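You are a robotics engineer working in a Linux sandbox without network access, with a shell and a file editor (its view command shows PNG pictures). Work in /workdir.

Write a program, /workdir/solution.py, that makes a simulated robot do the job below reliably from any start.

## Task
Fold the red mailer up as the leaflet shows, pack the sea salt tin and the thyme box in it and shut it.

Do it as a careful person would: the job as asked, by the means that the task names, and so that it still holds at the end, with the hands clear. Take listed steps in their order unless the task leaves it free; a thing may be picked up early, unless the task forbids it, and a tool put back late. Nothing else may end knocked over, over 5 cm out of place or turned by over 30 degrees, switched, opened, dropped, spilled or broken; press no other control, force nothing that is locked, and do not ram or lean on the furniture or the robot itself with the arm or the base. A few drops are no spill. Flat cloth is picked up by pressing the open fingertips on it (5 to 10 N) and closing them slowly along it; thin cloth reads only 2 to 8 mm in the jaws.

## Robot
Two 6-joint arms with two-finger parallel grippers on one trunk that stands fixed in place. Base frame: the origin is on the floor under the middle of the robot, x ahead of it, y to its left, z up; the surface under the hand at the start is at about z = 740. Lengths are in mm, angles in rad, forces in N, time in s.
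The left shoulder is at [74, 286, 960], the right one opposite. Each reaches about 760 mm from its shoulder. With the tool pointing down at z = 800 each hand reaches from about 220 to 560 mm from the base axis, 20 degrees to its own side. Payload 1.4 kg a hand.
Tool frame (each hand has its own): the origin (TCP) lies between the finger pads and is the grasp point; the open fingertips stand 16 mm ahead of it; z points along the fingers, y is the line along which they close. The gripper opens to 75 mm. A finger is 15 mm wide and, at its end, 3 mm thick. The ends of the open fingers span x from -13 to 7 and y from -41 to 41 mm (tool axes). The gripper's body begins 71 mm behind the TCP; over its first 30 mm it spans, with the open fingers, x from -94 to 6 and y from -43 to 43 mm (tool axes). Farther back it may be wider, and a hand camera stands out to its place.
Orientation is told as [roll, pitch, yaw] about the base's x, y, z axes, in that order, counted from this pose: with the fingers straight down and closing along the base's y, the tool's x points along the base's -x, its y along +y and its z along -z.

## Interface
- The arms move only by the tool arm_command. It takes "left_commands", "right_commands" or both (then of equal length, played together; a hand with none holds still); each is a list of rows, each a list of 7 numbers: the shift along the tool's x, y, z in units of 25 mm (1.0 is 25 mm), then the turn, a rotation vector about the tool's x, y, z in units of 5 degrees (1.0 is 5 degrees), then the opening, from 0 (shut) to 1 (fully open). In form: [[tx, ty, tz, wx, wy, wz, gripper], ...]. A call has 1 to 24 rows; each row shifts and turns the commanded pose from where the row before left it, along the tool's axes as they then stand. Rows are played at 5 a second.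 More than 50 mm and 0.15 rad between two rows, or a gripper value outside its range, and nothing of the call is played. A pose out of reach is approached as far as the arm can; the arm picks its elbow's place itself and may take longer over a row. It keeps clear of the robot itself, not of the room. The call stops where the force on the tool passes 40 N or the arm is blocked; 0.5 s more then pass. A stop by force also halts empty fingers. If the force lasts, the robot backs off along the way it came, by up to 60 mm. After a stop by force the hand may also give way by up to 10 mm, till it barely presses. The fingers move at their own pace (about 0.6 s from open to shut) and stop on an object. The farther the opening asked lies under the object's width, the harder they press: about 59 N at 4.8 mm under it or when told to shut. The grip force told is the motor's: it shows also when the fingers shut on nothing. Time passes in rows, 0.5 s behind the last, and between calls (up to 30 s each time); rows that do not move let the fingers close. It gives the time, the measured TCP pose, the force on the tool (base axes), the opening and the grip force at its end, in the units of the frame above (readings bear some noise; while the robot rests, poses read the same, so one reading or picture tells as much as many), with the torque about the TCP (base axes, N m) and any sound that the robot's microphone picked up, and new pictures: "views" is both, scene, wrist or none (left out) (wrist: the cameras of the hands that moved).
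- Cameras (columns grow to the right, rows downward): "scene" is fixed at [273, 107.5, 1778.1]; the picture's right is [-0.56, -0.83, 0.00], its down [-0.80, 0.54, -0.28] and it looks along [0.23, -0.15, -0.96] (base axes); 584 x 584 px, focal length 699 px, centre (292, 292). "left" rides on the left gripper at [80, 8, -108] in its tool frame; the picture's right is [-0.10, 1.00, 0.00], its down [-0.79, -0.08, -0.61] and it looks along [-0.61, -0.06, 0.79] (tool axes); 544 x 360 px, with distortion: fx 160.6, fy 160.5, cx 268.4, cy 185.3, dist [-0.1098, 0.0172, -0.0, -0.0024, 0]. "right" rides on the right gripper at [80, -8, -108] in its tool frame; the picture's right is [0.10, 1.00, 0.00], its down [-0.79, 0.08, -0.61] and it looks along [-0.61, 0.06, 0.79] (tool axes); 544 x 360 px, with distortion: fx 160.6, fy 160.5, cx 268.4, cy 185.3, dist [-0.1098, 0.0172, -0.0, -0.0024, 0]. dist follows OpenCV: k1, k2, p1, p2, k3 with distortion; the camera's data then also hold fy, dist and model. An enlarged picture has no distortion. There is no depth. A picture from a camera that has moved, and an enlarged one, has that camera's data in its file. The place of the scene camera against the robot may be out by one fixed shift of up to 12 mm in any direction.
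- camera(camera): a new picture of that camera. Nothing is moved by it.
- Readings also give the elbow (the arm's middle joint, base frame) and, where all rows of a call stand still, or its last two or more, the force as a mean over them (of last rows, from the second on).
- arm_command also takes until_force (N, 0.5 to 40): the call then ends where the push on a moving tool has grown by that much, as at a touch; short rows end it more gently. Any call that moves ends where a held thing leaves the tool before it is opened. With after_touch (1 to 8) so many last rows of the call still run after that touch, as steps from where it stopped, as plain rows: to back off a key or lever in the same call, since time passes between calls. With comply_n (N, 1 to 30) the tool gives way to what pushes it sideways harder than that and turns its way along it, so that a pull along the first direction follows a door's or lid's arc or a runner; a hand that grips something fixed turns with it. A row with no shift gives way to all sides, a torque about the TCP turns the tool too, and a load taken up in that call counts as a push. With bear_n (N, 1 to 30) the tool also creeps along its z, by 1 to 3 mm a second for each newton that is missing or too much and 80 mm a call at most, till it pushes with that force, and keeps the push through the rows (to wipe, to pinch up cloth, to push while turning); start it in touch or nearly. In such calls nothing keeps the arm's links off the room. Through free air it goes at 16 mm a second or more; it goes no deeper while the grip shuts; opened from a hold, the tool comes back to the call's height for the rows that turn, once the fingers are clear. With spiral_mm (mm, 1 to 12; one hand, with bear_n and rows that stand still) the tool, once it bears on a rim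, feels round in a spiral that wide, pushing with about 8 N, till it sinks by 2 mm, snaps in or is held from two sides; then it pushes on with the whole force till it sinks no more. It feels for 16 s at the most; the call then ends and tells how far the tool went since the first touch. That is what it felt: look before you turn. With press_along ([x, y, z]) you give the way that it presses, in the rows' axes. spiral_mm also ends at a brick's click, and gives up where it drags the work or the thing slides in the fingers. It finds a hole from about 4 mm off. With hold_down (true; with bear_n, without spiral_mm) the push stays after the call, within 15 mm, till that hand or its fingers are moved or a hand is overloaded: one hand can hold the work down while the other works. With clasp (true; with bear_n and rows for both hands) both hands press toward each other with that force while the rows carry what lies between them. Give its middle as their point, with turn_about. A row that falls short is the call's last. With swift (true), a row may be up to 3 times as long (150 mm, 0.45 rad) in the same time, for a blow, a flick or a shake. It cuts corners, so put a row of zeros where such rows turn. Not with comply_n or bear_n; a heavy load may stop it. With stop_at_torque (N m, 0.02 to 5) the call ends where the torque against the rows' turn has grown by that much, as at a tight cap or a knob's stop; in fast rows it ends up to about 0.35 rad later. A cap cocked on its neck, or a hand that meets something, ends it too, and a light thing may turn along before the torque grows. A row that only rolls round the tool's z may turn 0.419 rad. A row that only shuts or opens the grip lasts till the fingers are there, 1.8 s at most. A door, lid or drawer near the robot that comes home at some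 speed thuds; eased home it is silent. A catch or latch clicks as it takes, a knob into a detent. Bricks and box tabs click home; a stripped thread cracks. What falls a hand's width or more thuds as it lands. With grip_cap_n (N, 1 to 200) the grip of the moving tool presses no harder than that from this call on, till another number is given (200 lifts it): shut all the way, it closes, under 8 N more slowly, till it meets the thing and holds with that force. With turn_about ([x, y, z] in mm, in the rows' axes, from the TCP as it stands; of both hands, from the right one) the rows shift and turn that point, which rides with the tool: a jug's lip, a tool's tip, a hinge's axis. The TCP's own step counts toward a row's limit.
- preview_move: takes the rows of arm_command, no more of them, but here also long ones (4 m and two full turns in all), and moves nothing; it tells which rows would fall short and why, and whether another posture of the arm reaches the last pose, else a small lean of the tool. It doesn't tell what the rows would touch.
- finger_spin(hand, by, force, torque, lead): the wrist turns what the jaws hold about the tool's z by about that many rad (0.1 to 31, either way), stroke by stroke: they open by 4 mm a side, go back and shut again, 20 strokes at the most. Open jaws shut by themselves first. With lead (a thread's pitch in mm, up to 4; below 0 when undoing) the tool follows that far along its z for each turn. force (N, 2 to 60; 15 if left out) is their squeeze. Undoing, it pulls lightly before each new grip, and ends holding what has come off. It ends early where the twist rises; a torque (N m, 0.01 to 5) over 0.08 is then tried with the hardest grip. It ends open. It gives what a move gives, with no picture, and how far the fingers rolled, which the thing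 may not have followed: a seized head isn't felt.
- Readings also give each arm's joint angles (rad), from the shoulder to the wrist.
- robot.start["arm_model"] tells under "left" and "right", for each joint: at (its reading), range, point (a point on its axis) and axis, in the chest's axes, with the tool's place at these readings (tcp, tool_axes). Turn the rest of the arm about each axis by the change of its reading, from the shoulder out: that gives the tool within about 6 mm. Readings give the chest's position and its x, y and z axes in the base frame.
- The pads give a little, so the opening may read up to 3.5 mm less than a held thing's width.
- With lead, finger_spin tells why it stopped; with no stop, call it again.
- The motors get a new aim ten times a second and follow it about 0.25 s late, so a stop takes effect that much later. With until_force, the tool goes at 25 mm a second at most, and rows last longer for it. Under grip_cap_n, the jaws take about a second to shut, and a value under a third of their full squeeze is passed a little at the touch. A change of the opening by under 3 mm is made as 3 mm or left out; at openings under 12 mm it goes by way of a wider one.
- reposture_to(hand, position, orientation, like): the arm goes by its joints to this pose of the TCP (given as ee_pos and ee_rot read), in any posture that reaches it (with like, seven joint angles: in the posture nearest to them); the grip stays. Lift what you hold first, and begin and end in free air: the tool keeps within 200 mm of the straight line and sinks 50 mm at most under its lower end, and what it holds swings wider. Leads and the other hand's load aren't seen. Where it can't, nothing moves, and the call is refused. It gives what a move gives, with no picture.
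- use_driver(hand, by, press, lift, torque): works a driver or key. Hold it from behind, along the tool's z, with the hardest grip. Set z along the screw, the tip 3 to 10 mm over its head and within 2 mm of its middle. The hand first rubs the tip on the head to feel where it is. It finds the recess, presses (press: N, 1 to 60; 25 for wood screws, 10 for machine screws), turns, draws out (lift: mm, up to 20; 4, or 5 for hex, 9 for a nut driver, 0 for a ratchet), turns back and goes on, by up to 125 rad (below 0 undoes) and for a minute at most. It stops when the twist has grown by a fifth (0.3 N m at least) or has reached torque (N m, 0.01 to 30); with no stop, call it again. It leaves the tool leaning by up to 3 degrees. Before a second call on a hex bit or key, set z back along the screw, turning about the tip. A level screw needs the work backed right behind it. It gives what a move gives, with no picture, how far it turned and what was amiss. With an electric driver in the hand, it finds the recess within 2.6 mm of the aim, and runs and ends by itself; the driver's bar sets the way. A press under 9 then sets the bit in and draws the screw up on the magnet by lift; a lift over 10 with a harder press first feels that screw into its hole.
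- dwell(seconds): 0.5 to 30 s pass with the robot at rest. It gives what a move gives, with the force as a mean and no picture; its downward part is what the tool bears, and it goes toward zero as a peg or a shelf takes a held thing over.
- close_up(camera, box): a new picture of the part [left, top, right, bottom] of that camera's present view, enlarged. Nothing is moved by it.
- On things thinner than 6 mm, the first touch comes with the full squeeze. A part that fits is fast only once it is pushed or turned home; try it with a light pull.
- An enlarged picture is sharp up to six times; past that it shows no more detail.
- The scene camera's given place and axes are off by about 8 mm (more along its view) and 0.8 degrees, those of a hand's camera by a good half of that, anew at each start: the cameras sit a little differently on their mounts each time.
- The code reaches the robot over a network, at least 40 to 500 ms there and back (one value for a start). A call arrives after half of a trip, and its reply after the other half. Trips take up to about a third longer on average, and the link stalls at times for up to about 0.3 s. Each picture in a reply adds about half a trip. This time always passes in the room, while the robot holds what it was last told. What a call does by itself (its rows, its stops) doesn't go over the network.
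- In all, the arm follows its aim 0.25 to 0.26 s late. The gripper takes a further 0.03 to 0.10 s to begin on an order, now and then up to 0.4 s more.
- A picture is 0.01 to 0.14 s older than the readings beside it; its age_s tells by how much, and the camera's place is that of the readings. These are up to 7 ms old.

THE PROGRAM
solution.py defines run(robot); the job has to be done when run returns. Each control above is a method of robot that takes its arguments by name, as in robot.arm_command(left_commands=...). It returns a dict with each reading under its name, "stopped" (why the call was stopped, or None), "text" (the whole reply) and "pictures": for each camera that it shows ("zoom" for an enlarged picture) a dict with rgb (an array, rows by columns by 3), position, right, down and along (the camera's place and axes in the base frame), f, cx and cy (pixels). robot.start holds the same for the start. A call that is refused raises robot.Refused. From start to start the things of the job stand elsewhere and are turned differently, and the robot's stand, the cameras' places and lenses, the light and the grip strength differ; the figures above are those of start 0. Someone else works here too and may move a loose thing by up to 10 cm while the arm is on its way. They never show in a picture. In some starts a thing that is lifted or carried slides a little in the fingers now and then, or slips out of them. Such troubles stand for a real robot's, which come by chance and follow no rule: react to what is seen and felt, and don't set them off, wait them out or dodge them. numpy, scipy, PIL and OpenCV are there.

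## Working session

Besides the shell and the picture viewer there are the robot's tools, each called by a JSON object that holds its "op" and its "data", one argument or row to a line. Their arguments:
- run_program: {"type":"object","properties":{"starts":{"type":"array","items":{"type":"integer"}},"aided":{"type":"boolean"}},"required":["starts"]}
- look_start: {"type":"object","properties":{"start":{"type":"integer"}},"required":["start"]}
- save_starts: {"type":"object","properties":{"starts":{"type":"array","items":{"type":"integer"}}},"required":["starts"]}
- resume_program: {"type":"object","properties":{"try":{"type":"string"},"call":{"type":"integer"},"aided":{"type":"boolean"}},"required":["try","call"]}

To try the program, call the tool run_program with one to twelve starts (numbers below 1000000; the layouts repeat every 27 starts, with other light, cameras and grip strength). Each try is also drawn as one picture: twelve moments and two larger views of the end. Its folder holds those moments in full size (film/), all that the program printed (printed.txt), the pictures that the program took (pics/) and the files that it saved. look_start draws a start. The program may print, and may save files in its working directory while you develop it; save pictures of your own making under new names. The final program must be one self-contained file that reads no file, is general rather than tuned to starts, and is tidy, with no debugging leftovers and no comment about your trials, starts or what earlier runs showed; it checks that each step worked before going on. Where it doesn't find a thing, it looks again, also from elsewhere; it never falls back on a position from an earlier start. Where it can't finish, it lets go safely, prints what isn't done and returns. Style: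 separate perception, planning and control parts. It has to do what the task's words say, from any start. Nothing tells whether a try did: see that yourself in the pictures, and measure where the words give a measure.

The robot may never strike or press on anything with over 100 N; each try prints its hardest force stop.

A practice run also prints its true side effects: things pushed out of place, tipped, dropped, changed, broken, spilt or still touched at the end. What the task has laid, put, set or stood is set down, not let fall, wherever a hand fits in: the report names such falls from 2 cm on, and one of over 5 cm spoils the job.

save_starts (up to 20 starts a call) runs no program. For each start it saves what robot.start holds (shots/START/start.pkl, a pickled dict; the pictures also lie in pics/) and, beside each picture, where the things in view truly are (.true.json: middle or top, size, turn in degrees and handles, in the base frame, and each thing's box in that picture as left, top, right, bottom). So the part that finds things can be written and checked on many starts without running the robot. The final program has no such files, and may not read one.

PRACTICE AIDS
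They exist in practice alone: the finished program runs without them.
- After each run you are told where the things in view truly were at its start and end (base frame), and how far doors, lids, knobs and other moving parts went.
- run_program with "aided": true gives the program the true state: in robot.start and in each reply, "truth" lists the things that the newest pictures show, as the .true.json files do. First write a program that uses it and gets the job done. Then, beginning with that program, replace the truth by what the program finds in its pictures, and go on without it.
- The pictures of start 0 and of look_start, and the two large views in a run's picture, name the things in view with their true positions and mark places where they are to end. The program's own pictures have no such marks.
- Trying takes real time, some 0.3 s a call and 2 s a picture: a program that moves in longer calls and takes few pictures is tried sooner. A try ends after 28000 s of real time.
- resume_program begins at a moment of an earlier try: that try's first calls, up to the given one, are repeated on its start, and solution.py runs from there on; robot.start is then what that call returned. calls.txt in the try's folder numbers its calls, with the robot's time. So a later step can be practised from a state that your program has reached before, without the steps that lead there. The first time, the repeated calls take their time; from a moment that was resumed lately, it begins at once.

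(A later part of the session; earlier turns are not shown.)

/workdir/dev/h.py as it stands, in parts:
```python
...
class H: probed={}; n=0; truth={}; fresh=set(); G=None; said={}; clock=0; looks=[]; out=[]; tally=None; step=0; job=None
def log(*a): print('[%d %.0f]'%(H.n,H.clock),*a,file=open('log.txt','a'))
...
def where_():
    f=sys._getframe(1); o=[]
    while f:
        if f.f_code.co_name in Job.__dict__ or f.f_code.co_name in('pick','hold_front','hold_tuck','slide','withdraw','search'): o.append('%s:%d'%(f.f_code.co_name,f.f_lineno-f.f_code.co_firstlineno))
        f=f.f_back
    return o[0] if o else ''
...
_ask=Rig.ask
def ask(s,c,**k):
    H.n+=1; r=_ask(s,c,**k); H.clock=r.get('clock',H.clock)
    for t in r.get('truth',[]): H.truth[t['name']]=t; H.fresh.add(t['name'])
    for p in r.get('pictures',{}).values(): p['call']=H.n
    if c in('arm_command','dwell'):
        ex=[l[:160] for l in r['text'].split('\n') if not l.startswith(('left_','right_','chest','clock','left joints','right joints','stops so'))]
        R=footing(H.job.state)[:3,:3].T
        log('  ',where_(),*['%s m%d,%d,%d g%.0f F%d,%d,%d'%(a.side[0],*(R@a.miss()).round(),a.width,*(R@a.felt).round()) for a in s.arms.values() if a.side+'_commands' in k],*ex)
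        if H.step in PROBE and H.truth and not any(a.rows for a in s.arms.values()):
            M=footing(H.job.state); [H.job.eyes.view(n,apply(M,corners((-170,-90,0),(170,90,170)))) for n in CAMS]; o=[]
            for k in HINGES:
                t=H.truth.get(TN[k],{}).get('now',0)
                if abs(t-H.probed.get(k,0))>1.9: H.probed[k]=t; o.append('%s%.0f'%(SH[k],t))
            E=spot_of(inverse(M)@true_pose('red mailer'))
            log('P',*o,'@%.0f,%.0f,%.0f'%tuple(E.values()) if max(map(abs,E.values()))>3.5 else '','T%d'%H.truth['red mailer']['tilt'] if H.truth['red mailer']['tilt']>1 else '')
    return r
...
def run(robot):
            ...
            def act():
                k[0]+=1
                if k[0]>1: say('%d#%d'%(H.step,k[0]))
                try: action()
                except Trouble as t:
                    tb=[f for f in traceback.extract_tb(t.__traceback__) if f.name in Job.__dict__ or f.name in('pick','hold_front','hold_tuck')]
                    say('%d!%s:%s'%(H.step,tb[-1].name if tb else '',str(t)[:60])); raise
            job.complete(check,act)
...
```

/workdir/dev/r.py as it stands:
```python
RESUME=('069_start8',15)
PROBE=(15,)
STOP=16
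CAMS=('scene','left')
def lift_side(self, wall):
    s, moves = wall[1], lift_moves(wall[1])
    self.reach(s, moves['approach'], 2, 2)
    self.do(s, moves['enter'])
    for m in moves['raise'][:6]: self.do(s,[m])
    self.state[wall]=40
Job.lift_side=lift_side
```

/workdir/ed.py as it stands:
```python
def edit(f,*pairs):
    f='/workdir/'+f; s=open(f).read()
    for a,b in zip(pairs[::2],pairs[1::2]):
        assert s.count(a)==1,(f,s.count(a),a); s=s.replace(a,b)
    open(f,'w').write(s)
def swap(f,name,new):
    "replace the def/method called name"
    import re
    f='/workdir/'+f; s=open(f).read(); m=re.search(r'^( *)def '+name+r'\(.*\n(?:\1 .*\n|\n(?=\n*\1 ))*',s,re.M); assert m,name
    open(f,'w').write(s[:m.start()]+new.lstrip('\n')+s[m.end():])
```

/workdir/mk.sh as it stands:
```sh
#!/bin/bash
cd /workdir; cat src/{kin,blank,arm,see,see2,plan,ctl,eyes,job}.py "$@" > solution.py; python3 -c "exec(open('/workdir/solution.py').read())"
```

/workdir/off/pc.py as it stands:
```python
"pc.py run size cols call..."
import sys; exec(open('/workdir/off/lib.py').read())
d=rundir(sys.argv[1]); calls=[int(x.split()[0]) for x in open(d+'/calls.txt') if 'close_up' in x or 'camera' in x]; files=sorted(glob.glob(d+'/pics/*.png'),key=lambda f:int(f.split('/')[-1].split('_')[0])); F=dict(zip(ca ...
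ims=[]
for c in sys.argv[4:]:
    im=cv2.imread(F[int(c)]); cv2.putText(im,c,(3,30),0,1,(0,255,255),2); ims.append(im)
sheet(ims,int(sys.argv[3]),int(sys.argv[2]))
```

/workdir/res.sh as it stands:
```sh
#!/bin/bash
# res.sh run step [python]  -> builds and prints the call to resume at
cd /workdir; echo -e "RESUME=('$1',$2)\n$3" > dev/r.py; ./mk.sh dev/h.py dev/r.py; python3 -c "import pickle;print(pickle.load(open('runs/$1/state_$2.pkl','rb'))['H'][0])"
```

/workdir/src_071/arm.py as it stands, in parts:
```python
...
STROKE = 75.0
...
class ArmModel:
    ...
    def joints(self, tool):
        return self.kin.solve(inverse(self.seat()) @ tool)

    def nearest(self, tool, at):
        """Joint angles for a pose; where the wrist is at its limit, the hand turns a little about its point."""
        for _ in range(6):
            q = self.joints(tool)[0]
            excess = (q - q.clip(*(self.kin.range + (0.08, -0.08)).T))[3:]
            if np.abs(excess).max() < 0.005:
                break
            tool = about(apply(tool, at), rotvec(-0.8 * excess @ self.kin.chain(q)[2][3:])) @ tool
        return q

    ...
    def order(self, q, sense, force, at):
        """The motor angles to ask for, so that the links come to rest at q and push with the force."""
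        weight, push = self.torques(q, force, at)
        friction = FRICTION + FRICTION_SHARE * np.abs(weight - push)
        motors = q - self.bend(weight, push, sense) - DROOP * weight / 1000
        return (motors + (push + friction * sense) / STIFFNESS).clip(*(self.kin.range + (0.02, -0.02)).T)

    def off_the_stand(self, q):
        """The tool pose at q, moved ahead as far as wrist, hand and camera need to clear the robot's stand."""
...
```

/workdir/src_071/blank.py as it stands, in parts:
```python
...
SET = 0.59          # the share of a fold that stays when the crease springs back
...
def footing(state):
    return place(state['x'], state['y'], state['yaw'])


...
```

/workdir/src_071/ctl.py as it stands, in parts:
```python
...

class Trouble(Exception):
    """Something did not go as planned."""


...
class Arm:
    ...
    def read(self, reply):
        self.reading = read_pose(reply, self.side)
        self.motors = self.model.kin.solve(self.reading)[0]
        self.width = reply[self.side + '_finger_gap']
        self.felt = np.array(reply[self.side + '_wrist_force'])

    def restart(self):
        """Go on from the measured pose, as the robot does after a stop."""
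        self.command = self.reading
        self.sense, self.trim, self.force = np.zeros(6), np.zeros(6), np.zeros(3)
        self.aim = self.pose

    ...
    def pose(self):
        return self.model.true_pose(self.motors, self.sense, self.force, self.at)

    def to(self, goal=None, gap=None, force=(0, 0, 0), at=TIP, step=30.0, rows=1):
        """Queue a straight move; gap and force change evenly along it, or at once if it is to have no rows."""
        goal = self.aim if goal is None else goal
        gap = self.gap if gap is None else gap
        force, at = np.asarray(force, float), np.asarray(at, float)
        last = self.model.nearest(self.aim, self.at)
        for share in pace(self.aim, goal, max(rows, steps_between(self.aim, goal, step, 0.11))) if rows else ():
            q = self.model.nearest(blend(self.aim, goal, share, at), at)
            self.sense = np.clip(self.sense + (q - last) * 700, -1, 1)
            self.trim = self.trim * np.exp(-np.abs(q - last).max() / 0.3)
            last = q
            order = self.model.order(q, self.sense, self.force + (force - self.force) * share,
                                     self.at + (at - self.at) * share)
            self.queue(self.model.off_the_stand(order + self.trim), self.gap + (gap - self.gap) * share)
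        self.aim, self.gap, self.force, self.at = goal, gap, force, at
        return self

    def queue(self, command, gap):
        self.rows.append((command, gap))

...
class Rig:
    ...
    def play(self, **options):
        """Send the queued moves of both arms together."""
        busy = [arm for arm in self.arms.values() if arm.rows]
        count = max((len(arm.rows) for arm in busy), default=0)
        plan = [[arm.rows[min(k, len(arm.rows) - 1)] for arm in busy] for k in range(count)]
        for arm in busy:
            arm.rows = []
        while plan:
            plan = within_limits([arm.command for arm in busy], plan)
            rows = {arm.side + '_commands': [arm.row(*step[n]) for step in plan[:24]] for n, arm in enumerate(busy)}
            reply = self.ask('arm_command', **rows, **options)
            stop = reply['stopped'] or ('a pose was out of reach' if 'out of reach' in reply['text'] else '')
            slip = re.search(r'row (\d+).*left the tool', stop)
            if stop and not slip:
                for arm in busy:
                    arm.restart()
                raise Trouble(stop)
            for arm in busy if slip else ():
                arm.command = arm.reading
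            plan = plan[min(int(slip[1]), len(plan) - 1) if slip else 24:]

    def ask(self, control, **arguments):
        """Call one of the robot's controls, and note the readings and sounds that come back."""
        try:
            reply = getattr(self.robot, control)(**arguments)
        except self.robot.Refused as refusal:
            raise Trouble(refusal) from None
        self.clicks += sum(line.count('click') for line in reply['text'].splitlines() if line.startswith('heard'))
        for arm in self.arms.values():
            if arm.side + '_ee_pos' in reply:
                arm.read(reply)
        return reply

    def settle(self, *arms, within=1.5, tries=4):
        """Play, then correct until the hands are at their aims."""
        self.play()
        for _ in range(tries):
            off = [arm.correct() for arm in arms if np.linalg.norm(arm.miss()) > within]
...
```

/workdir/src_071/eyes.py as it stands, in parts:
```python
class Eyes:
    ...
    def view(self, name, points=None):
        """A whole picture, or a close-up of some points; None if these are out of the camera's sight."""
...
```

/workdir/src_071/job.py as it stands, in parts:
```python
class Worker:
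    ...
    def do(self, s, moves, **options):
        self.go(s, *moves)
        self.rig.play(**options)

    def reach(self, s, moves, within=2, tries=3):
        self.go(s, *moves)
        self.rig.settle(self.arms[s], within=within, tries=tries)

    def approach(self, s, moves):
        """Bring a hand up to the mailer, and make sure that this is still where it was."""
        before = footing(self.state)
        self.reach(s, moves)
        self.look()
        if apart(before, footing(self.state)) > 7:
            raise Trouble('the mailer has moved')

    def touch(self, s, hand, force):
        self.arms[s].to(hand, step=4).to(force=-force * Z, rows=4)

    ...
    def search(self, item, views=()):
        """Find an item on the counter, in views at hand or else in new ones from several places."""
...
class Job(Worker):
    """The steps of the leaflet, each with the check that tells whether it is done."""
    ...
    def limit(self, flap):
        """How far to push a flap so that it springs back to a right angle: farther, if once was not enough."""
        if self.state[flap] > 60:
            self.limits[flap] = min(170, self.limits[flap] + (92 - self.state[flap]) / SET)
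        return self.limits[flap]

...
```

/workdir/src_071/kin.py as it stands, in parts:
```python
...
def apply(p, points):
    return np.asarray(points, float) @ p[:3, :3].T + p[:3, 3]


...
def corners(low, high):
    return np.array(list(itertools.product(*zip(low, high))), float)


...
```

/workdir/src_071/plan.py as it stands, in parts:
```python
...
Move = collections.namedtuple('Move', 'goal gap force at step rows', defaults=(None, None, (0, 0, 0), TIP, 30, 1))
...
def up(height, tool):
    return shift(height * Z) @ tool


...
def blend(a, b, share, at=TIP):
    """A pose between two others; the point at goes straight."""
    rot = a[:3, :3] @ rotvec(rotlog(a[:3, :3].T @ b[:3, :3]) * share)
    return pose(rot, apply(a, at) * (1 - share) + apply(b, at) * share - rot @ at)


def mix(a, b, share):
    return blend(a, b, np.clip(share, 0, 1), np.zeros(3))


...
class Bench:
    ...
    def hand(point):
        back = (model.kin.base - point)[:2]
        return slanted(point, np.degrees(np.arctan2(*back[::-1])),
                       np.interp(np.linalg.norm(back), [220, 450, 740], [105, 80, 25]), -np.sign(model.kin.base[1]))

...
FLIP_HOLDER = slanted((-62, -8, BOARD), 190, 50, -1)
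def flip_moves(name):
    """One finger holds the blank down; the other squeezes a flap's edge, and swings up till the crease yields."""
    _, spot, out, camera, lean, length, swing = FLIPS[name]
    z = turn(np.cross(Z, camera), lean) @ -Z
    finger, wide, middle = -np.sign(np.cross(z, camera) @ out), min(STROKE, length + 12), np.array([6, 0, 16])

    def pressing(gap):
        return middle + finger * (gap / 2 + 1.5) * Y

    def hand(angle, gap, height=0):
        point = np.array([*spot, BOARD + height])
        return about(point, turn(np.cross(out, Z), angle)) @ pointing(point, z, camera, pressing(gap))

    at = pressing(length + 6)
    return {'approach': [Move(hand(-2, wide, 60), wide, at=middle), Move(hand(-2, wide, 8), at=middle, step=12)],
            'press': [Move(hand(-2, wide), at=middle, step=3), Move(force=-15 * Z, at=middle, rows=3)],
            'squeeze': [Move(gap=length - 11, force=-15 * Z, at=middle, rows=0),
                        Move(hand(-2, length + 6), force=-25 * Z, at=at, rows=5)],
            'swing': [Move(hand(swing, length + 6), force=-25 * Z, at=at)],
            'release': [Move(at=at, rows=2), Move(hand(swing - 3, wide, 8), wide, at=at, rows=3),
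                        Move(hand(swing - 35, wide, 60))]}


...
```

```bash
cd /workdir; ./lg.py 071_start19 102 107 full | cut -c1-200; grep -h "left the tool" runs/071_start*/log.txt | cut -c1-260 | head -3; grep -c "left the tool" runs/071_start*/log.txt | tr '\n' ' '; echo; ./lg.py 071_start20 1 3 | cut -c1-150; ./lg.py 071_start20 17 22 | cut -c1-170; grep -h "flip:11" runs/071_start*/log.txt | awk '{print $NF}' | tr '\n' ' '
```

```text
102 flip:5 l m2,-2,1 g1 F-1,0,3
103 flip:7 l m2,-3,2 g0 F-1,-3,17 r m-1,0,-1 g72 F0,1,2
104 flip:7 r m2,-2,-1 g72 F-1,0,1
105 flip:7 r m2,-2,0 g72 F3,-6,1
106 flip:7 r m0,0,1 g72 F4,-6,1
107 flip:9 r m-4,3,2 g72 F0,0,18
[677 1310]    steer_tuck:6 r m2,-2,-5 g39 F0,0,1 stopped in row 7 (right hand): the held thing left the tool; the commanded pose is now the measured one
runs/071_start13/log.txt:0 runs/071_start17/log.txt:0 runs/071_start18/log.txt:0 runs/071_start19/log.txt:0 runs/071_start2/log.txt:0 runs/071_start20/log.txt:1 runs/071_start24/log.txt:0 runs/071_start25/log.txt:0 runs/071_start26/log.txt:0 runs/071_start8/log.txt:0 
45 ITEM pick:18 sea 585,112,-102 0.77 d[1 0 0 ][0 0 0] e[0 -1 0 ] tilt0 uv[341 115 9 ]
58 ITEM put_aside:2 sea 599,183,-101 0.84 d[2 -4 0 ][0 0 1] e[1 -4 0 ] tilt0 uv[393 168 9 ]
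64 L bring_blank:10 s95 l95 r97 @368,-173,34 e0,0,0
69 L bring_blank:15 s97 l95 r97 @443,-91,38 e1,0,0
75 L bring_blank:10 s100 l98 r98 @443,-91,38 e0,0,0
80 L bring_blank:15 s98 l0 r100 @404,-98,-4 e1,0,0 Lfe=5(0)
86 L bring_blank:10 s95 l100 r97 @404,-98,-4 e0,0,0 Lfe=0
92 L bring_blank:15 s99 l0 r98 @371,-90,-46 e0,0,0
97 L bring_blank:10 s96 l95 r94 @371,-90,-46 e0,0,0
102 L bring_blank:15 s96 l97 r98 @358,-62,-75 e0,1,0
107 L bring_blank:10 s100 l95 r96 @358,-62,-75 e0,0,0
113 L bring_blank:15 s99 l98 r97 @360,-54,-104 e-1,1,0
118 L bring_blank:10 s99 l95 r97 @360,-55,-104 e-1,1,0
123 L bring_blank:15 s99 l96 r98 @409,-48,-110 e0,1,0
128 L bring_blank:10 s100 l96 r97 @409,-48,-110 e0,1,0
133 L bring_blank:15 s99 l97 r98 @373,-55,-110 e0,1,0
138 L flip:3 s98 l97 r93 @373,-55,-110 e0,1,0
147 L flip:15 s100 l97 r97 @373,-56,-110 e-1,1,0 Ri=21(20)
455 L hold_front:7 s91 l89 r95 @401,-51,-90 e1,2,0 Lt=94 Lfe=90
467 L hold_front:16 s92 l81 r97 @420,-0,-90 e1,2,0
471 ITEM pick:18 sea 598,184,-101 0.77 d[-1 -2 0 ][0 0 0] e[-1 -2 0 ] tilt0 uv[-185 182 9]
488 L carry_in:4 s92 l90 r87 @420,2,-90 e-1,3,0
495 L carry_in:4 s95 l93 r83 @419,2,-90 e-1,2,0
496 ITEM carry_in:7 sea 408,36,-89 0.37 d[2 6 0 ][0 0 0] e[2 0 -4] tilt13 uv[-33 -11 92]
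507 L peek:3 s92 l73 r87 @418,2,-90 e-1,2,0
508 ITEM peek:4 sea 425,36,-90 0.83 d[-1 -1 0][0 0 0] e[1 -1 0 ] tilt0 uv[-36 8 12]
512 L pack:16 s93 l88 r86 @418,1,-90 e0,2,0
514 ITEM pick:18 thy 493,-376,-167 0.86 d[-15 -18 0 ][0 0 -2] e[-1 1 0 ] tilt0 uv[378 77 9]
530 L carry_in:4 s93 l89 r90 @419,0,-90 e1,3,0
537 L carry_in:4 s94 l82 r96 @418,1,-90 e0,2,0
538 ITEM carry_in:7 thy 405,-33,-90 0.51 d[0 6 0 ][0 0 0] e[5 0 -2] tilt12 uv[32 -16 91]
548 L peek:3 s92 l89 r91 @418,2,-90 e0,2,0
549 ITEM peek:4 thy 420,-35,-88 0.73 d[4 -3 0 ][0 0 2] e[1 0 0 ] tilt0 uv[37 3 12]
553 L pack:16 s92 l88 r86 @418,2,-90 e0,2,0
559 L hold_front:7 s91 l96 r86 @418,2,-90 e0,2,0
570 L hold_front:16 s96 l92 r82 @423,-0,-89 e-1,2,0
575 L hold_tuck:5 s95 l91 r72 @423,-1,-89 e0,2,0
585 L fold_tuck:10 s96 l85 r82 @424,-3,-89 e2,2,0 ld=-3(-5) tk=69(70)
599 L fold_wing:15 s95 l86 r80 @426,-6,-91 e1,3,0 Lw=64
599 ## 20#2
613 L fold_wing:15 s95 l86 r81 @426,-7,-92 e0,3,0 Lw=104(103)
618 L fold_wing:4 s95 l86 r74 @426,-5,-91 e-1,3,0 ld=-11(-12)
626 L hold_tuck:5 s91 l89 r73 @425,-5,-91 e-1,2,0
632 L fold_wing:9 s94 l92 r82 @426,-3,-92 e-1,2,0 ld=-6(-7)
646 L fold_wing:15 s92 l92 r86 @426,-3,-92 e-1,2,0 Rw=94(96)
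652 L shut:1 s94 l87 r85 @427,-3,-91 e-1,2,0 ld=-11(-12)
659 L shut:1 s93 l90 r84 @426,-3,-91 e-1,2,0
668 L shut:5 s97 l91 r97 @426,-4,-91 e-1,2,0 ld=5(3)
684 L steer_tuck:8 s81 l79 r78 @434,-5,-90 e-1,2,0 ld=88(79) tk=101(99)
692 L shut:18 s93 l85 r88 @436,-5,-90 e0,3,0 ld=84(92) tk=88
692 ## 22#2
696 L shut:1 s93 l83 r88 @436,-5,-90 e0,3,0
703 L shut:1 s85 l85 r87 @436,-5,-90 e0,3,0
719 L shut:18 s94 l85 r86 @436,-4,-90 e0,3,0 tk=105(88)
719 ## DONE
F7,-3,24 F1,-4,22 F-4,7,19 F-3,-2,21 F6,-2,25 F2,-6,23 F-2,4,20 F-5,-2,22 F8,-3,23 F1,-7,24 F-4,5,20 F-5,-1,22 F6,-1,24 F3,-8,23 F-2,5,19 F-3,3,23 F-7,-9,9 F-6,-9,10 F-4,-3,24 F8,-5,23 F3,-7,24 F-2,4,21 F-3,6,20 F-2,5,18 F-4,-4,23 F7,-3,24 one F-2,3,22 F-3,-2,24 F6,-2,24 F1,-5,24 F-1,5,22 F-5,-1,20 F6,-3,24 F2,-5,23 F-1,7,21 F-4,-3,23 F6,-3,25 F3,-7,24 F-3,9,18 F-4,-4,24 F7,-1,23 F2,-7,24 F-3,8,20 F-4,1,22 
```

```bash
cd /workdir; ./lg.py 071_start20 669 702 full | grep -v " L " | cut -c1-120; echo; ./lg.py 071_start20 586 598 full | cut -c1-100; grep -h "^\[80 \|^\[7[67] " runs/071_start20/log.txt | cut -c1-150
```

```text
669 steer_tuck:1 r m-2,-4,-2 g62 F7,-9,-4
670 steer_tuck:1 r m-3,1,3 g62 F7,-10,-3
671 steer_tuck:1 r m1,0,-1 g62 F6,-11,-4
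672 steer_tuck:3 r m2,3,4 g63 F6,-15,2
673 steer_tuck:4 r m2,-3,3 g40 F-5,13,5
674 steer_tuck:6 r m2,-6,0 g37 F-3,4,4
675 steer_tuck:6 r m2,-5,-2 g40 F6,-10,4
676 steer_tuck:6 r m1,-2,-1 g40 F6,-11,4
677 steer_tuck:6 r m2,-2,-5 g39 F0,0,1 stopped in row 7 (right hand): the held thing left the tool; the commanded pose i
678 steer_tuck:6 r m4,-1,-5 g39 F1,-2,2
679 steer_tuck:6 r m3,3,0 g39 F0,-3,-5
680 steer_tuck:6 r m3,2,0 g39 F-5,5,-2
681 steer_tuck:7 r m6,3,-4 g71 F4,-5,3
685 shut:12 r m5,-3,12 g70 F4,-5,17
686 shut:13 r m5,-4,7 g71 F3,-1,26
687 shut:14 stopped (right hand): the force on the tool passed its limit at 63 N (the readings are from after the stop);
688 shut:17 l m20,39,45 g0 F2,-11,-2 r m-31,28,111 g70 F1,-1,-4
689 shut:18 l m18,30,45 g0 F3,-11,-3 r m-37,46,76 g0 F-2,-13,-4
692 ## 22#2
693 shut:1 l m18,30,46 g0 F3,-12,-2 r m-38,43,79 g0 F-2,-12,-4
697 shut:1 l m30,28,84 g0 F-2,-9,0
698 shut:1 l m18,14,23 g0 F-1,-5,1
699 shut:1 l m7,10,9 g0 F1,0,3
700 shut:1 l m2,0,1 g0 F-1,0,3

586 fold_wing:12 l m0,-3,-10 g0 F-1,15,-3
587 fold_wing:12 l m1,0,-2 g0 F0,15,-2
588 fold_wing:13 l m-1,-17,-17 g0 F-4,7,-3
589 fold_wing:13 l m-2,-10,-14 g0 F-3,7,-7
590 fold_wing:13 l m3,-15,-17 g0 F-2,-6,2
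591 fold_wing:13 l m3,-13,-17 g0 F-1,-1,-7
592 fold_wing:13 l m3,-13,-17 g0 F1,-2,-6
593 fold_wing:13 l m4,-12,-15 g0 F3,-2,-10
594 fold_wing:13
595 fold_wing:14 l m-3,0,-7 g0 F1,-1,-4
596 fold_wing:15 l m0,0,-7 g0 F0,-12,-1
[76 142]    slide:9 l m13,-5,0 g0 F-6,13,12 r m-10,8,2 g0 F6,-6,12
[77 146]    bring_blank:15 l m1,0,2 g0 F-11,8,-2 r m2,-5,0 g0 F-8,9,-1
[80 146] LOOK bring_blank:15 s278/281 l0/0 r214/214 @404,-98,-4 t-0 e0.6,0.1,0.3 T0 Lfe=5(0)
```

```bash
cd /workdir; python3 - <<'EOF'
import glob,re
for f in sorted(glob.glob('/workdir/runs/0[56]*/log.txt')):
    L=open(f).read().split('\n')
    for i,l in enumerate(L):
        if 'left the tool' in l and re.search(r' [lr] m',l):
            me=re.search(r' ([lr]) m',l)[1]; o='l' if me=='r' else 'r'
            nxt=[re.search(r'(\S+) .*?( %s m\S+)'%o,x.split(']')[1].strip()+' ') or re.search(r'(\S+)( %s m\S+)'%o,x) for x in L[i+1:] if ' %s m'%o in x][:2]
            print(f.split('/')[-2],l.split()[2],me,[m and m[1]+m[2] for m in nxt])
EOF
sed -n '675,690p' runs/071_start20/calls.txt | cut -c1-140
```

```text
059_start5 shut:8 r ['shut:15 l m2,-3,1', 'shut:15 l m2,-3,1']
059_start9 shut:8 r ['shut:15 l m-1,-1,-3', 'shut:15 l m-1,-1,-3']
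063_start0 steer_tuck:4 r ['withdraw:11 l m-1,26,74', 'withdraw:14 l m15,34,50']
063_start1 roll_side:31 r ['withdraw:11 l m20,29,70', 'withdraw:14 l m28,42,48']
063_start4 roll_side:31 r ['withdraw:11 l m23,30,56', 'withdraw:14 l m27,39,44']
069_start10 steer_tuck:6 r ['withdraw:10 l m-6,23,73', 'withdraw:13 l m8,31,51']
675 1305.4 s arm_command
676 1306.4 s arm_command
677 1309.6 s arm_command
678 1310.7 s arm_command
679 1311.9 s arm_command
680 1313.0 s arm_command
681 1315.5 s arm_command
682 1315.8 s close_up
683 1316.3 s close_up
684 1316.8 s close_up
685 1321.5 s arm_command
686 1324.8 s arm_command
687 1331.6 s dwell
688 1336.0 s arm_command
689 1340.2 s arm_command
690 1340.5 s close_up
```

```bash
cd /workdir; cat > /tmp/e.py <<'EOF'
exec(open('/workdir/ed.py').read())
edit('src/ctl.py','''            reply = self.ask('arm_command', **rows, **options)
            stop = reply['stopped'] or ('a pose was out of reach' if 'out of reach' in reply['text'] else '')
            slip = re.search(r'row (\\d+).*left the tool', stop)
            if stop and not slip:
                for arm in busy:
                    arm.restart()
                raise Trouble(stop)
            for arm in busy if slip else ():
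                arm.command = arm.reading
            plan = plan[min(int(slip[1]), len(plan) - 1) if slip else 24:]
''','''            reply = self.ask('arm_command', **rows, **options)
            if any(int(lack) > 25 for lack in re.findall(r'short by (\\d+)', reply['text'])):
                raise Trouble('a pose was out of reach')
            if slip := SLIP.search(reply['stopped'] or ''):
                self.take_up([arm for arm in self.arms.values() if arm not in busy])
            plan = plan[min(int(slip[1]), len(plan) - 1) if slip else 24:]

    def take_up(self, idle):
        """A stop lets both arms go slack: those that stood still push again as they did."""
        for arm in self.arms.values():
            arm.rows = [(mix(arm.reading, arm.command, k / 4), arm.gap) for k in range(1, 5) if arm in idle]
            arm.command = arm.reading
        self.play()
''','''                arm.read(reply)
        return reply
''','''                arm.read(reply)
        if reply.get('stopped') and not SLIP.search(reply['stopped']):
            for arm in self.arms.values():
                arm.restart()
            raise Trouble(reply['stopped'])
        return reply
''','''class Trouble(Exception):''','''SLIP = re.compile(r'row (\\d+).*left the tool')


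class Trouble(Exception):''',
'''            order = self.model.order(q, self.sense, self.force + (force - self.force) * share,
                                     self.at + (at - self.at) * share)
            self.queue(self.model.off_the_stand(order + self.trim), self.gap + (gap - self.gap) * share)
''','''            order = self.model.order(q + self.trim, self.sense, self.force + (force - self.force) * share,
                                     self.at + (at - self.at) * share)
            self.queue(self.model.off_the_stand(order), self.gap + (gap - self.gap) * share)
''')
edit('src/arm.py','''        for _ in range(6):
            q = self.joints(tool)[0]
            excess = (q - q.clip(*(self.kin.range + (0.08, -0.08)).T))[3:]
''','''        limits = (self.kin.range + (0.06, -0.06)).T + self.errors[self.OFFSET] / 1000
        for _ in range(6):
            q = self.joints(tool)[0]
            excess = (q - q.clip(*limits))[3:]
''')
edit('src/job.py','''        if self.state[flap] > 60:
            self.limits[flap] = min(170, self.limits[flap] + (92 - self.state[flap]) / SET)
''','''        if self.state[flap] > 74:
            self.limits[flap] = min(170, self.limits[flap] + min(12, (92 - self.state[flap]) / SET))
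''')
edit('dev/h.py',"H.n+=1; r=_ask(s,c,**k); H.clock","H.n+=1\n    try: r=_ask(s,c,**k)\n    except Trouble as t: log('  ',where_(),'STOP',str(t)[:100]); raise\n    H.clock","str(t)[:60]","str(t).replace('the force on the tool passed its limit','force')[:60]")
EOF
python3 /tmp/e.py; ./mk.sh dev/h.py; ./lg.py 071_start2 5 5 a | cut -c1-110; for r in runs/069* runs/071*; do ./lg.py $(basename $r) 5 5 a | grep -E "flip:(10|11) |L flip:15" | sed -E 's/.* flip:1[01] r //; s/.*L flip:15.*@[^ ]* e[^ ]*/=>/' | tr '\n' ' ' | cut -c1-150; done
```

```text
104 flip:3 r m0,0,1 g72 F1,1,3
107 L flip:3 s97 l97 r96 @386,-61,-112 e0,-1,0
108 flip:5 l m2,0,1 g0 F0,1,3
109 flip:7 l m2,1,0 g0 F-1,2,16 r m0,0,0 g72 F1,-1,3
110 flip:9 r m0,1,1 g72 F-1,0,17
111 flip:10 r m0,2,0 g63 F-1,3,24
112 flip:11 r m-2,-6,-7 g47 F-2,4,21
113 flip:12 r m-4,8,6 g72 F5,-6,0
114 flip:15 l m-1,-1,0 g0 F1,-1,-5 r m2,-1,2 g15 F1,-8,-1
117 L flip:15 s100 l98 r92 @385,-60,-112 e0,-1,0
117 ## 5#2
118 flip:3 r m-2,0,1 g72 F-1,0,3
121 L flip:3 s97 l96 r95 @385,-60,-112 e0,-1,0
122 flip:5 l m1,1,2 g0 F-1,1,3
126 flip:7 r m2,-2,-1 g72 F1,-4,2
127 flip:9 r m-1,1,1 g72 F2,-2,16
128 flip:10 r m-2,4,0 g61 F0,4,21
129 flip:11 r m-3,-3,-7 g47 F-3,6,20
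130 flip:12 r m-3,7,7 g72 F4,-6,0
131 flip:15 l m-2,1,1 g0 F0,3,-4 r m2,0,1 g18 F0,-6,0
134 L flip:15 s100 l97 r90 @384,-60,-113 e0,-1,1 Rbe=5
134 ## 5#3
135 flip:3 r m-1,0,1 g72 F0,0,4
138 L flip:3 s96 l96 r96 @384,-60,-113 e0,-1,1
139 flip:5 l m1,-1,-1 g0 F0,-2,4
140 flip:7 l m1,-2,0 g0 F-1,0,17 r m-1,0,0 g72 F0,0,3
141 flip:9 r m-2,2,1 g72 F0,0,14
142 flip:10 r m-2,2,0 g63 F-1,4,22
143 flip:11 r m-3,-3,-6 g49 F-2,5,18
144 flip:12 r m-5,9,6 g72 F4,-5,2
145 flip:15 l m-4,2,0 g0 F0,1,-4 r m1,0,1 g18 F1,-8,0
148 L flip:15 s99 l96 r90 @383,-59,-113 t9 e1,-2,1 T9 bk=10
m-2,1,0 g61 F-1,3,22 m-3,3,-2 g54 F-3,7,21 194 L flip:15 s99 l96 r97 @395,-7,-112 t14 e0,-2,0 T14 bk=14(15) 
m-1,2,2 g63 F1,3,24 m-6,3,-1 g54 F-3,8,20 => bk=15 
m1,2,0 g64 F-1,3,23 m-6,-3,-6 g51 F-4,5,19 94 L flip:15 s99 l96 r96 @383,-5,-111 t10 e0,-1,0 T10 bk=11 
m1,2,-2 g62 F-2,2,22 m-6,-1,-6 g54 F-4,6,19 => bk=13(14) 
m2,2,4 g64 F0,1,26 m0,5,1 g54 F-2,6,22 => bk=14(16) 
m0,1,2 g64 F-3,2,24 m-7,1,-1 g54 F-4,6,21 => bk=15 
m-1,1,2 g64 F-1,2,24 m-1,-5,-3 g50 F-2,0,24 117 L flip:15 s78 l98 r96 @389,-6,-114 t4 e0,0,0 T3 bk=5 m0,1,2 g65 F-1,3,25 m-2,5,-1 g54 F-3,7,20 131 L f
m2,1,0 g63 F-1,4,22 m0,2,-4 g54 F-3,7,20 => bk=14(15) 
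m-2,2,-1 g61 F-2,3,21 m-6,1,-6 g54 F-4,7,19 => bk=14(13) 
m-3,1,0 g61 F-2,2,23 m-8,-3,-6 g54 F-2,4,20 => bk=14(15) 
m-3,3,1 g61 F-2,3,22 m-4,3,-3 g54 F-4,5,20 => bk=14(15) 
m-3,3,0 g58 F-1,5,22 m-6,-4,-8 g48 F-2,5,19 m-3,5,0 g56 F0,2,24 m-6,1,-6 g54 F-3,3,23 => bk=15(16) 
m0,2,0 g63 F-1,3,24 m-2,-6,-7 g47 F-2,4,21 => m-2,4,0 g61 F0,4,21 m-3,-3,-7 g47 F-3,6,20 => Rbe=5 m-2,2,0 g63 F-1,4,22 m-3,-3,-6 g49 F-2,5,18 148 L fl
m-1,4,1 g55 F0,2,24 m-3,2,-7 g54 F-2,3,22 183 L flip:15 s99 l96 r88 @374,-57,-110 t16 e0,-2,0 T16 bk=18(16) 
m-1,2,1 g61 F-3,2,23 m-2,3,-3 g54 F-1,5,22 => bk=15 
m2,0,1 g63 F-1,4,24 m3,4,-2 g54 F-1,7,21 => bk=14(15) 
m-2,2,1 g63 F-1,3,23 m-5,4,-3 g54 F-3,9,18 => bk=13 Rbe=6 
m-1,2,0 g62 F-3,3,22 m-1,3,-3 g54 F-3,8,20 => bk=14(15) 
```

```bash
cd /workdir; cat > dev/flipx.py <<'EOF'
PROBE=(5,); STOP=6; CAMS=('scene',)
def flip(self, panel):
    s, moves = 1, flip_moves(panel)
    self.approach(s, moves['approach'])
    self.reach(-1, [Move(up(70, FLIP_HOLDER), 0), Move(up(8, FLIP_HOLDER), step=15)], 3)
    self.touch(-1, footing(self.state) @ FLIP_HOLDER, 15)
    self.reach(s, moves['approach'][1:], 1.5)
    def pic(): self.eyes.view('right',apply(self.arms[1].pose,corners((-15,-45,0),(15,45,25))))
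    self.do(s, moves['press']); pic()
    self.do(s, moves['squeeze'], grip_cap_n=15); pic()
    a,b=moves['squeeze'][1],moves['swing'][0]
    for k in (1,2,3,4):
        self.do(s,[b._replace(goal=blend(a.goal,b.goal,k/4,b.at))]); pic()
    self.do(s, moves['release'], grip_cap_n=15)
    self.state['back']=15
Job.flip=flip
EOF
./res.sh 071_start2 5 "$(cat dev/flipx.py)"
```

```text
103
```

{"op": "resume_program", "data": {
  "try": "071_start2",
  "call": 103,
  "aided": true
}}

```text
start 2: the program ran to its end; ended at 242 s after 32 calls; force stops 0; side effects: kit box is still touched; picture: runs/072_start2/film.png
truly, at the start (base frame, mm): red mailer middle [312.0, -124.0, 741.0], turned -118.0 degrees; sea salt tin middle [503.0, 97.0, 749.0], turned -165.0 degrees; red mailer inside top [316.0, -126.0, 743.0], turned -118.0 degrees; thyme box middle [262.0, -390.0, 749.0], turned 76.0 degrees; bamboo tray middle [399.0, 430.0, 750.0], turned -90.0 degrees; red mailer right inner wall middle [223.0, -287.0, 741.0], turned to 0.0 degrees (shut 90.0, open 0.0); red mailer right wall top middle [239.0, -258.0, 741.0], turned to 0.0 degrees (shut 90.0, open 0.0); red mailer right outer wall middle [255.0, -229.0, 741.0], turned to -0.0 degrees (shut 90.0, open 0.0); red mailer right back ear middle [332.0, -258.0, 741.0], turned to 0.0 degrees (shut 90.0, open 0.0); red mailer right front ear middle [189.0, -180.0, 741.0], turned to -0.0 degrees (shut 90.0, open 0.0); red mailer right lid wing middle [409.0, -290.0, 741.0], turned to 0.0 degrees (shut 90.0, open 0.0); red mailer back wall middle [385.0, -164.0, 741.0], turned to -0.0 degrees (shut 90.0, open 0.0); red mailer front wall middle [240.0, -84.0, 741.0], turned to 0.0 degrees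 (shut 90.0, open 0.0); red mailer lid middle [457.0, -202.0, 741.0], turned to -0.0 degrees (shut 90.0, open 0.0); red mailer tuck flap middle [525.0, -239.0, 741.0], turned to -0.0 degrees (shut 90.0, open 0.0); red mailer left back ear middle [435.0, -68.0, 741.0], turned to 0.0 degrees (shut 90.0, open 0.0)
truly, at the end (base frame, mm): red mailer middle [393.0, -61.0, 741.0], turned -112.0 degrees; sea salt tin middle [535.0, 199.0, 749.0], turned 167.0 degrees; red mailer inside top [397.0, -62.0, 743.0], turned -112.0 degrees; thyme box middle [262.0, -390.0, 749.0], turned 76.0 degrees; red mailer left outer wall middle [438.0, 49.0, 742.0], turned to 0.7 degrees (shut 90.0, open 0.0); red mailer left front ear middle [360.0, 69.0, 752.0], turned to 1.1 degrees (shut 90.0, open 0.0); red mailer left wall top middle [451.0, 81.0, 742.0], turned to 0.1 degrees (shut 90.0, open 0.0); red mailer right back ear middle [428.0, -192.0, 742.0], turned to 0.6 degrees (shut 90.0, open 0.0); red mailer left back ear middle [509.0, 8.0, 742.0], turned to 1.2 degrees (shut 90.0, open 0.0); red mailer front wall middle [318.0, -30.0, 752.0], turned to 20.2 degrees (shut 90.0, open 0.0); red mailer left inner wall middle [463.0, 112.0, 743.0], turned to -0.0 degrees (shut 90.0, open 0.0); red mailer right outer wall middle [348.0, -171.0, 742.0], turned to 0.3 degrees (shut 90.0, open 0.0); red mailer back wall middle [470.0, -92.0, 742.0], turned to 0.4 degrees (shut 90.0, open 0.0); red mailer right wall top middle [335.0, -202.0, 742.0], turned to -0.2 degrees (shut 90.0, open 0.0); red mailer right lid wing middle [508.0, -215.0, 742.0], turned to -0.0 degrees (shut 90.0, open 0.0); red mailer right inner wall middle [324.0, -231.0, 753.0], turned to 21.2 degrees (shut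 90.0, open 0.0)
truly, parts that move: red mailer right inner wall turns from 90 (shut) to 0 (open) degrees: 0 at the start, 0 to 48.1 on the way, 21.2 at the end; red mailer right wall top turns from 90 (shut) to 0 (open) degrees: 0 at the start, -0.2 to 0.1 on the way, -0.2 at the end; red mailer right outer wall turns from 90 (shut) to 0 (open) degrees: -0 at the start, -0 to 0.8 on the way, 0.3 at the end; red mailer right back ear turns from 90 (shut) to 0 (open) degrees: 0 at the start, 0 to 0.8 on the way, 0.6 at the end; red mailer right front ear turns from 90 (shut) to 0 (open) degrees: -0 at the start, -0 to -0 on the way, 0 at the end; red mailer right lid wing turns from 90 (shut) to 0 (open) degrees: 0 at the start, 0 to 0 on the way, -0 at the end; red mailer back wall turns from 90 (shut) to 0 (open) degrees: -0 at the start, -0.1 to 0.7 on the way, 0.4 at the end; red mailer front wall turns from 90 (shut) to 0 (open) degrees: 0 at the start, 0 to 46.9 on the way, 20.2 at the end
DONE n=135
```

```bash
cd /workdir; tail -15 runs/072_start2/log.txt | cut -c1-70; grep -n close_up runs/072_start2/calls.txt | tail -14 | awk -F'[: ]' '{printf "%s ",$2}'; python3 off/pc.py 072_start2 450 3 118 121 124 127 130 123
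```

```text
[116 220]    flip:7 r m-1,2,1 g72 F-2,2,17
[117 220] P  
[119 224]    flip:8 r m-1,2,0 g63 F-2,3,24
[120 224] P  
[122 227]    flip:11 r m0,-6,-2 g49 F-2,2,22
[123 227] P  
[125 230]    flip:11 r m0,-7,-4 g49 F-3,2,20
[126 230] P  
[128 233]    flip:11 r m-1,-6,-5 g48 F-1,0,23
[129 233] P  
[131 236]    flip:11 r m-2,-5,-6 g48 F-3,2,22
[132 236] P  
[134 241]    flip:12 r m-4,8,6 g72 F4,-6,1
[135 241] P  
[135 241] ## DONE
115 117 118 120 121 123 124 126 127 129 130 132 133 135 
```

View /workdir/pics/m.png

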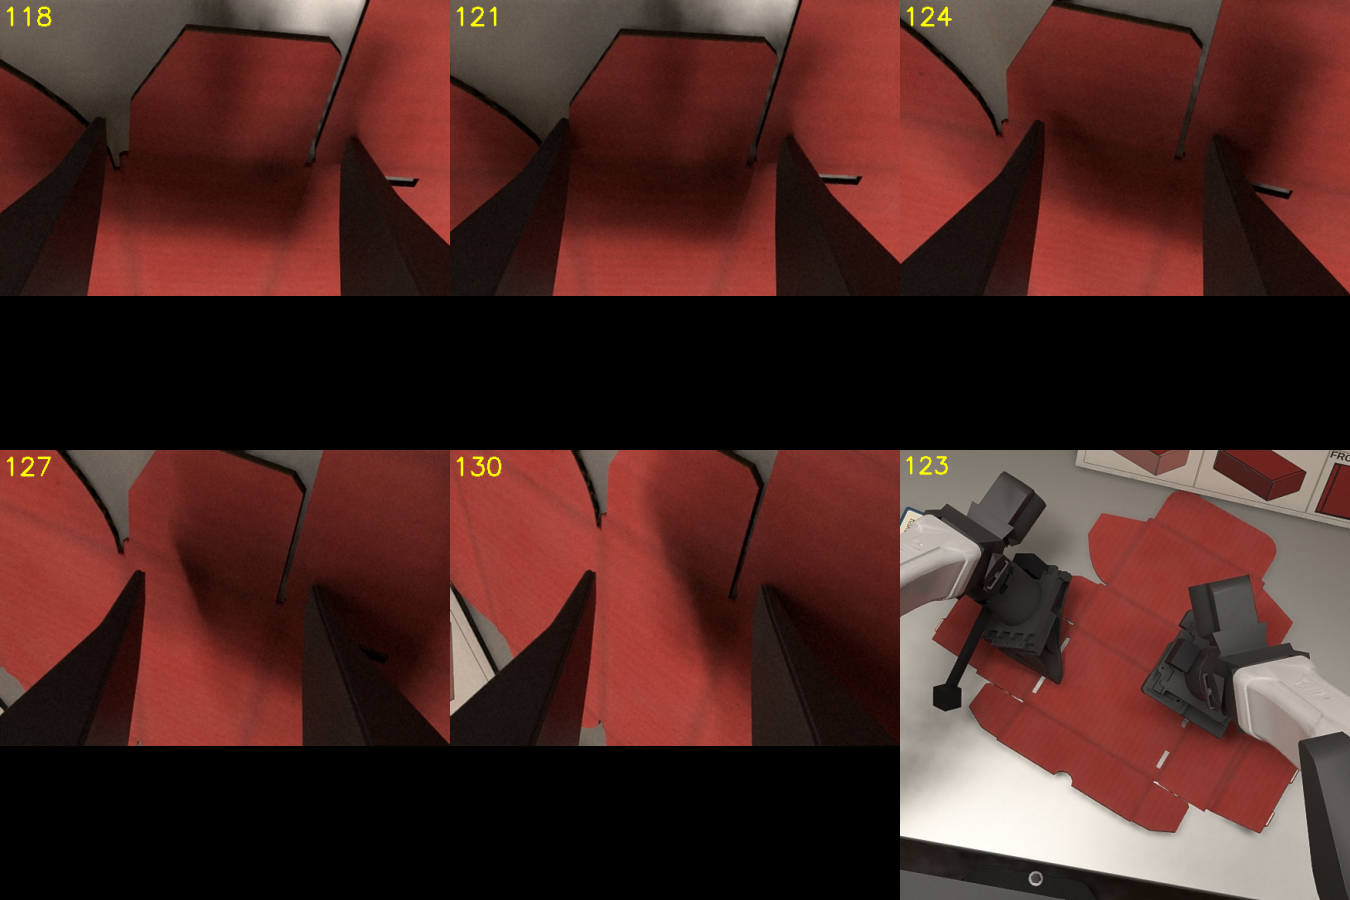

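```bash
cd /workdir; cat > /tmp/e.py <<'EOF'
exec(open('/workdir/ed.py').read())
edit('src/plan.py',"min(STROKE, length + 12), np.array([6, 0, 16])","length + 10, np.array([6, 0, 16])",
'''                        Move(hand(-2, length + 6), force=-25 * Z, at=at, rows=5)],''',
'''                        Move(hand(-3, length + 6), force=-15 * Z, at=middle, rows=7),
                        Move(force=-25 * Z, at=at, rows=4)],''')
edit('dev/flipx.py',"a,b=moves['squeeze'][1],","a,b=moves['squeeze'][1] ,")
EOF
python3 /tmp/e.py; ./res.sh 071_start2 5 "$(cat dev/flipx.py)"
```

```text
103
```

{"op": "resume_program", "data": {
  "try": "071_start2",
  "call": 103,
  "aided": true
}}

```text
start 2: the program ran to its end; ended at 246 s after 34 calls; force stops 0; side effects: kit box is still touched; picture: runs/073_start2/film.png
truly, at the start (base frame, mm): red mailer middle [312.0, -124.0, 741.0], turned -118.0 degrees; sea salt tin middle [503.0, 97.0, 749.0], turned -165.0 degrees; red mailer inside top [316.0, -126.0, 743.0], turned -118.0 degrees; thyme box middle [262.0, -390.0, 749.0], turned 76.0 degrees; bamboo tray middle [399.0, 430.0, 750.0], turned -90.0 degrees; red mailer right inner wall middle [223.0, -287.0, 741.0], turned to 0.0 degrees (shut 90.0, open 0.0); red mailer right wall top middle [239.0, -258.0, 741.0], turned to 0.0 degrees (shut 90.0, open 0.0); red mailer right outer wall middle [255.0, -229.0, 741.0], turned to -0.0 degrees (shut 90.0, open 0.0); red mailer right back ear middle [332.0, -258.0, 741.0], turned to 0.0 degrees (shut 90.0, open 0.0); red mailer right front ear middle [189.0, -180.0, 741.0], turned to -0.0 degrees (shut 90.0, open 0.0); red mailer right lid wing middle [409.0, -290.0, 741.0], turned to 0.0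 degrees (shut 90.0, open 0.0); red mailer back wall middle [385.0, -164.0, 741.0], turned to -0.0 degrees (shut 90.0, open 0.0); red mailer front wall middle [240.0, -84.0, 741.0], turned to 0.0 degrees (shut 90.0, open 0.0); red mailer lid middle [457.0, -202.0, 741.0], turned to -0.0 degrees (shut 90.0, open 0.0); red mailer tuck flap middle [525.0, -239.0, 741.0], turned to -0.0 degrees (shut 90.0, open 0.0); red mailer left back ear middle [435.0, -68.0, 741.0], turned to 0.0 degrees (shut 90.0, open 0.0)
truly, at the end (base frame, mm): red mailer middle [391.0, -61.0, 741.0], turned -113.0 degrees; sea salt tin middle [535.0, 199.0, 749.0], turned 167.0 degrees; red mailer inside top [395.0, -62.0, 743.0], turned -113.0 degrees; thyme box middle [262.0, -390.0, 749.0], turned 76.0 degrees; red mailer left outer wall middle [438.0, 49.0, 742.0], turned to 0.3 degrees (shut 90.0, open 0.0); red mailer left front ear middle [361.0, 70.0, 752.0], turned to 0.0 degrees (shut 90.0, open 0.0); red mailer left wall top middle [452.0, 80.0, 742.0], turned to -0.2 degrees (shut 90.0, open 0.0); red mailer right back ear middle [423.0, -192.0, 742.0], turned to 0.2 degrees (shut 90.0, open 0.0); red mailer front wall middle [317.0, -29.0, 752.0], turned to 20.3 degrees (shut 90.0, open 0.0); red mailer left back ear middle [509.0, 6.0, 742.0], turned to 0.0 degrees (shut 90.0, open 0.0); red mailer right outer wall middle [344.0, -170.0, 741.0], turned to -0.0 degrees (shut 90.0, open 0.0); red mailer left inner wall middle [465.0, 110.0, 742.0], turned to -0.3 degrees (shut 90.0, open 0.0); red mailer back wall middle [467.0, -94.0, 742.0], turned to 0.0 degrees (shut 90.0, open 0.0); red mailer right lid wing middle [503.0, -217.0, 742.0], turned to 0.0 degrees (shut 90.0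, open 0.0); red mailer right wall top middle [330.0, -201.0, 742.0], turned to 0.5 degrees (shut 90.0, open 0.0); red mailer right inner wall middle [318.0, -229.0, 753.0], turned to 21.7 degrees (shut 90.0, open 0.0)
truly, parts that move: red mailer right inner wall turns from 90 (shut) to 0 (open) degrees: 0 at the start, 0 to 21.7 on the way, 21.7 at the end; red mailer right wall top turns from 90 (shut) to 0 (open) degrees: 0 at the start, -0.1 to 0.5 on the way, 0.5 at the end; red mailer right outer wall turns from 90 (shut) to 0 (open) degrees: -0 at the start, -0 to 0.6 on the way, -0 at the end; red mailer right back ear turns from 90 (shut) to 0 (open) degrees: 0 at the start, 0 to 6.2 on the way, 0.2 at the end; red mailer right front ear turns from 90 (shut) to 0 (open) degrees: -0 at the start, -0 to -0 on the way, 0 at the end; red mailer right lid wing turns from 90 (shut) to 0 (open) degrees: 0 at the start, 0 to 0 on the way, 0 at the end; red mailer back wall turns from 90 (shut) to 0 (open) degrees: -0 at the start, -0.1 to 0.1 on the way, 0 at the end; red mailer front wall turns from 90 (shut) to 0 (open) degrees: 0 at the start, 0 to 20.3 on the way, 20.3 at the end
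DONE n=137
```

```bash
cd /workdir; tail -15 runs/073_start2/log.txt | cut -c1-70
```

```text
[120 227]    flip:11 r m-2,8,0 g48 F-1,0,3 stopped in row 3 (right han
[121 227] P  
[122 229]    flip:11 l m3,0,0 g0 F-2,3,17
[123 229] P  
[124 231]    flip:11 r m0,3,-4 g47 F-2,1,25
[125 231] P  
[127 235]    flip:11 r m1,4,-5 g49 F-4,5,18
[128 235] P Rbe4  
[130 238]    flip:11 r m-2,5,-5 g49 F-1,9,16
[131 238] P Rbe6  
[133 241]    flip:11 r m-1,2,-6 g48 F-3,9,18
[134 241] P Rbe0  
[136 246]    flip:12 r m-3,7,3 g70 F4,-5,1
[137 246] P  
[137 246] ## DONE
```

```bash
cd /workdir; tail -22 runs/073_start2/log.txt | head -7 | cut -c1-90; python3 off/pc.py 073_start2 450 3 116 119 123
```

```text
[111 212] P  
[112 216]    flip:5 l m3,0,0 g0 F-1,0,17 r m0,-1,-1 g70 F3,-3,2
[113 216] P  
[114 218]    flip:7 r m-1,2,1 g70 F0,1,16
[115 218] P  
[117 223]    flip:8 r m-1,7,0 g54 F3,-4,22
[118 223] P  
```

View /workdir/pics/m.png

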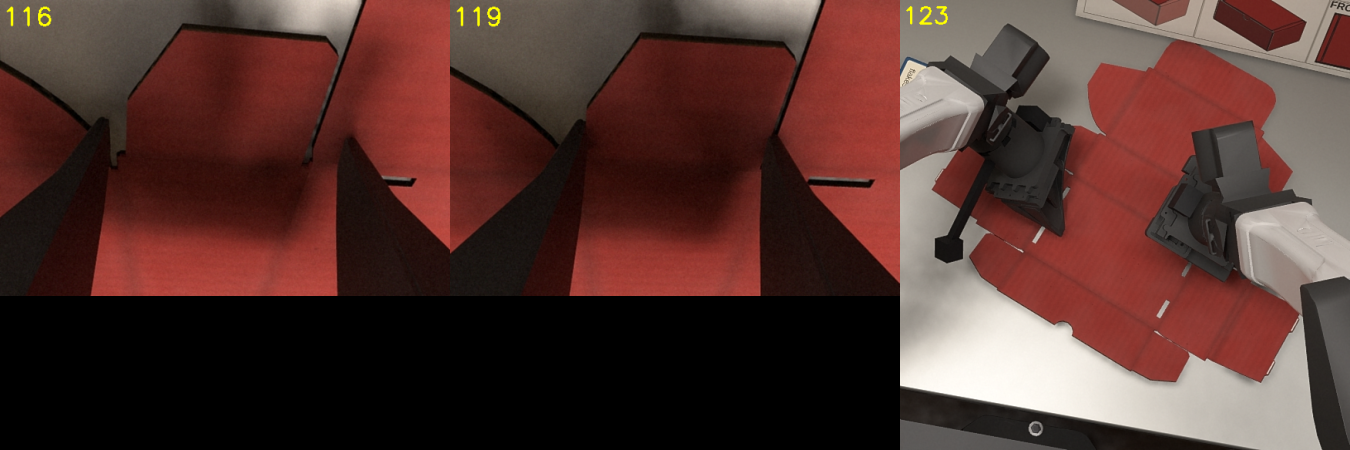

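```bash
cd /workdir; cat > /tmp/e.py <<'EOF'
exec(open('/workdir/ed.py').read())
edit('src/plan.py','''                        Move(hand(-3, length + 6), force=-15 * Z, at=middle, rows=7),
                        Move(force=-25 * Z, at=at, rows=4)],''','''                        Move(hand(-4.5, length + 6), force=-26 * Z, at=at, rows=5)],''')
edit('dev/flipx.py',"self.eyes.view('right',apply(self.arms[1].pose,corners((-15,-45,0),(15,45,25))))","log('ang',np.degrees(np.arcsin(self.arms[1].pose[2,1])).round(1))")
EOF
python3 /tmp/e.py; ./res.sh 071_start2 5 "$(cat dev/flipx.py)"
```

```text
103
```

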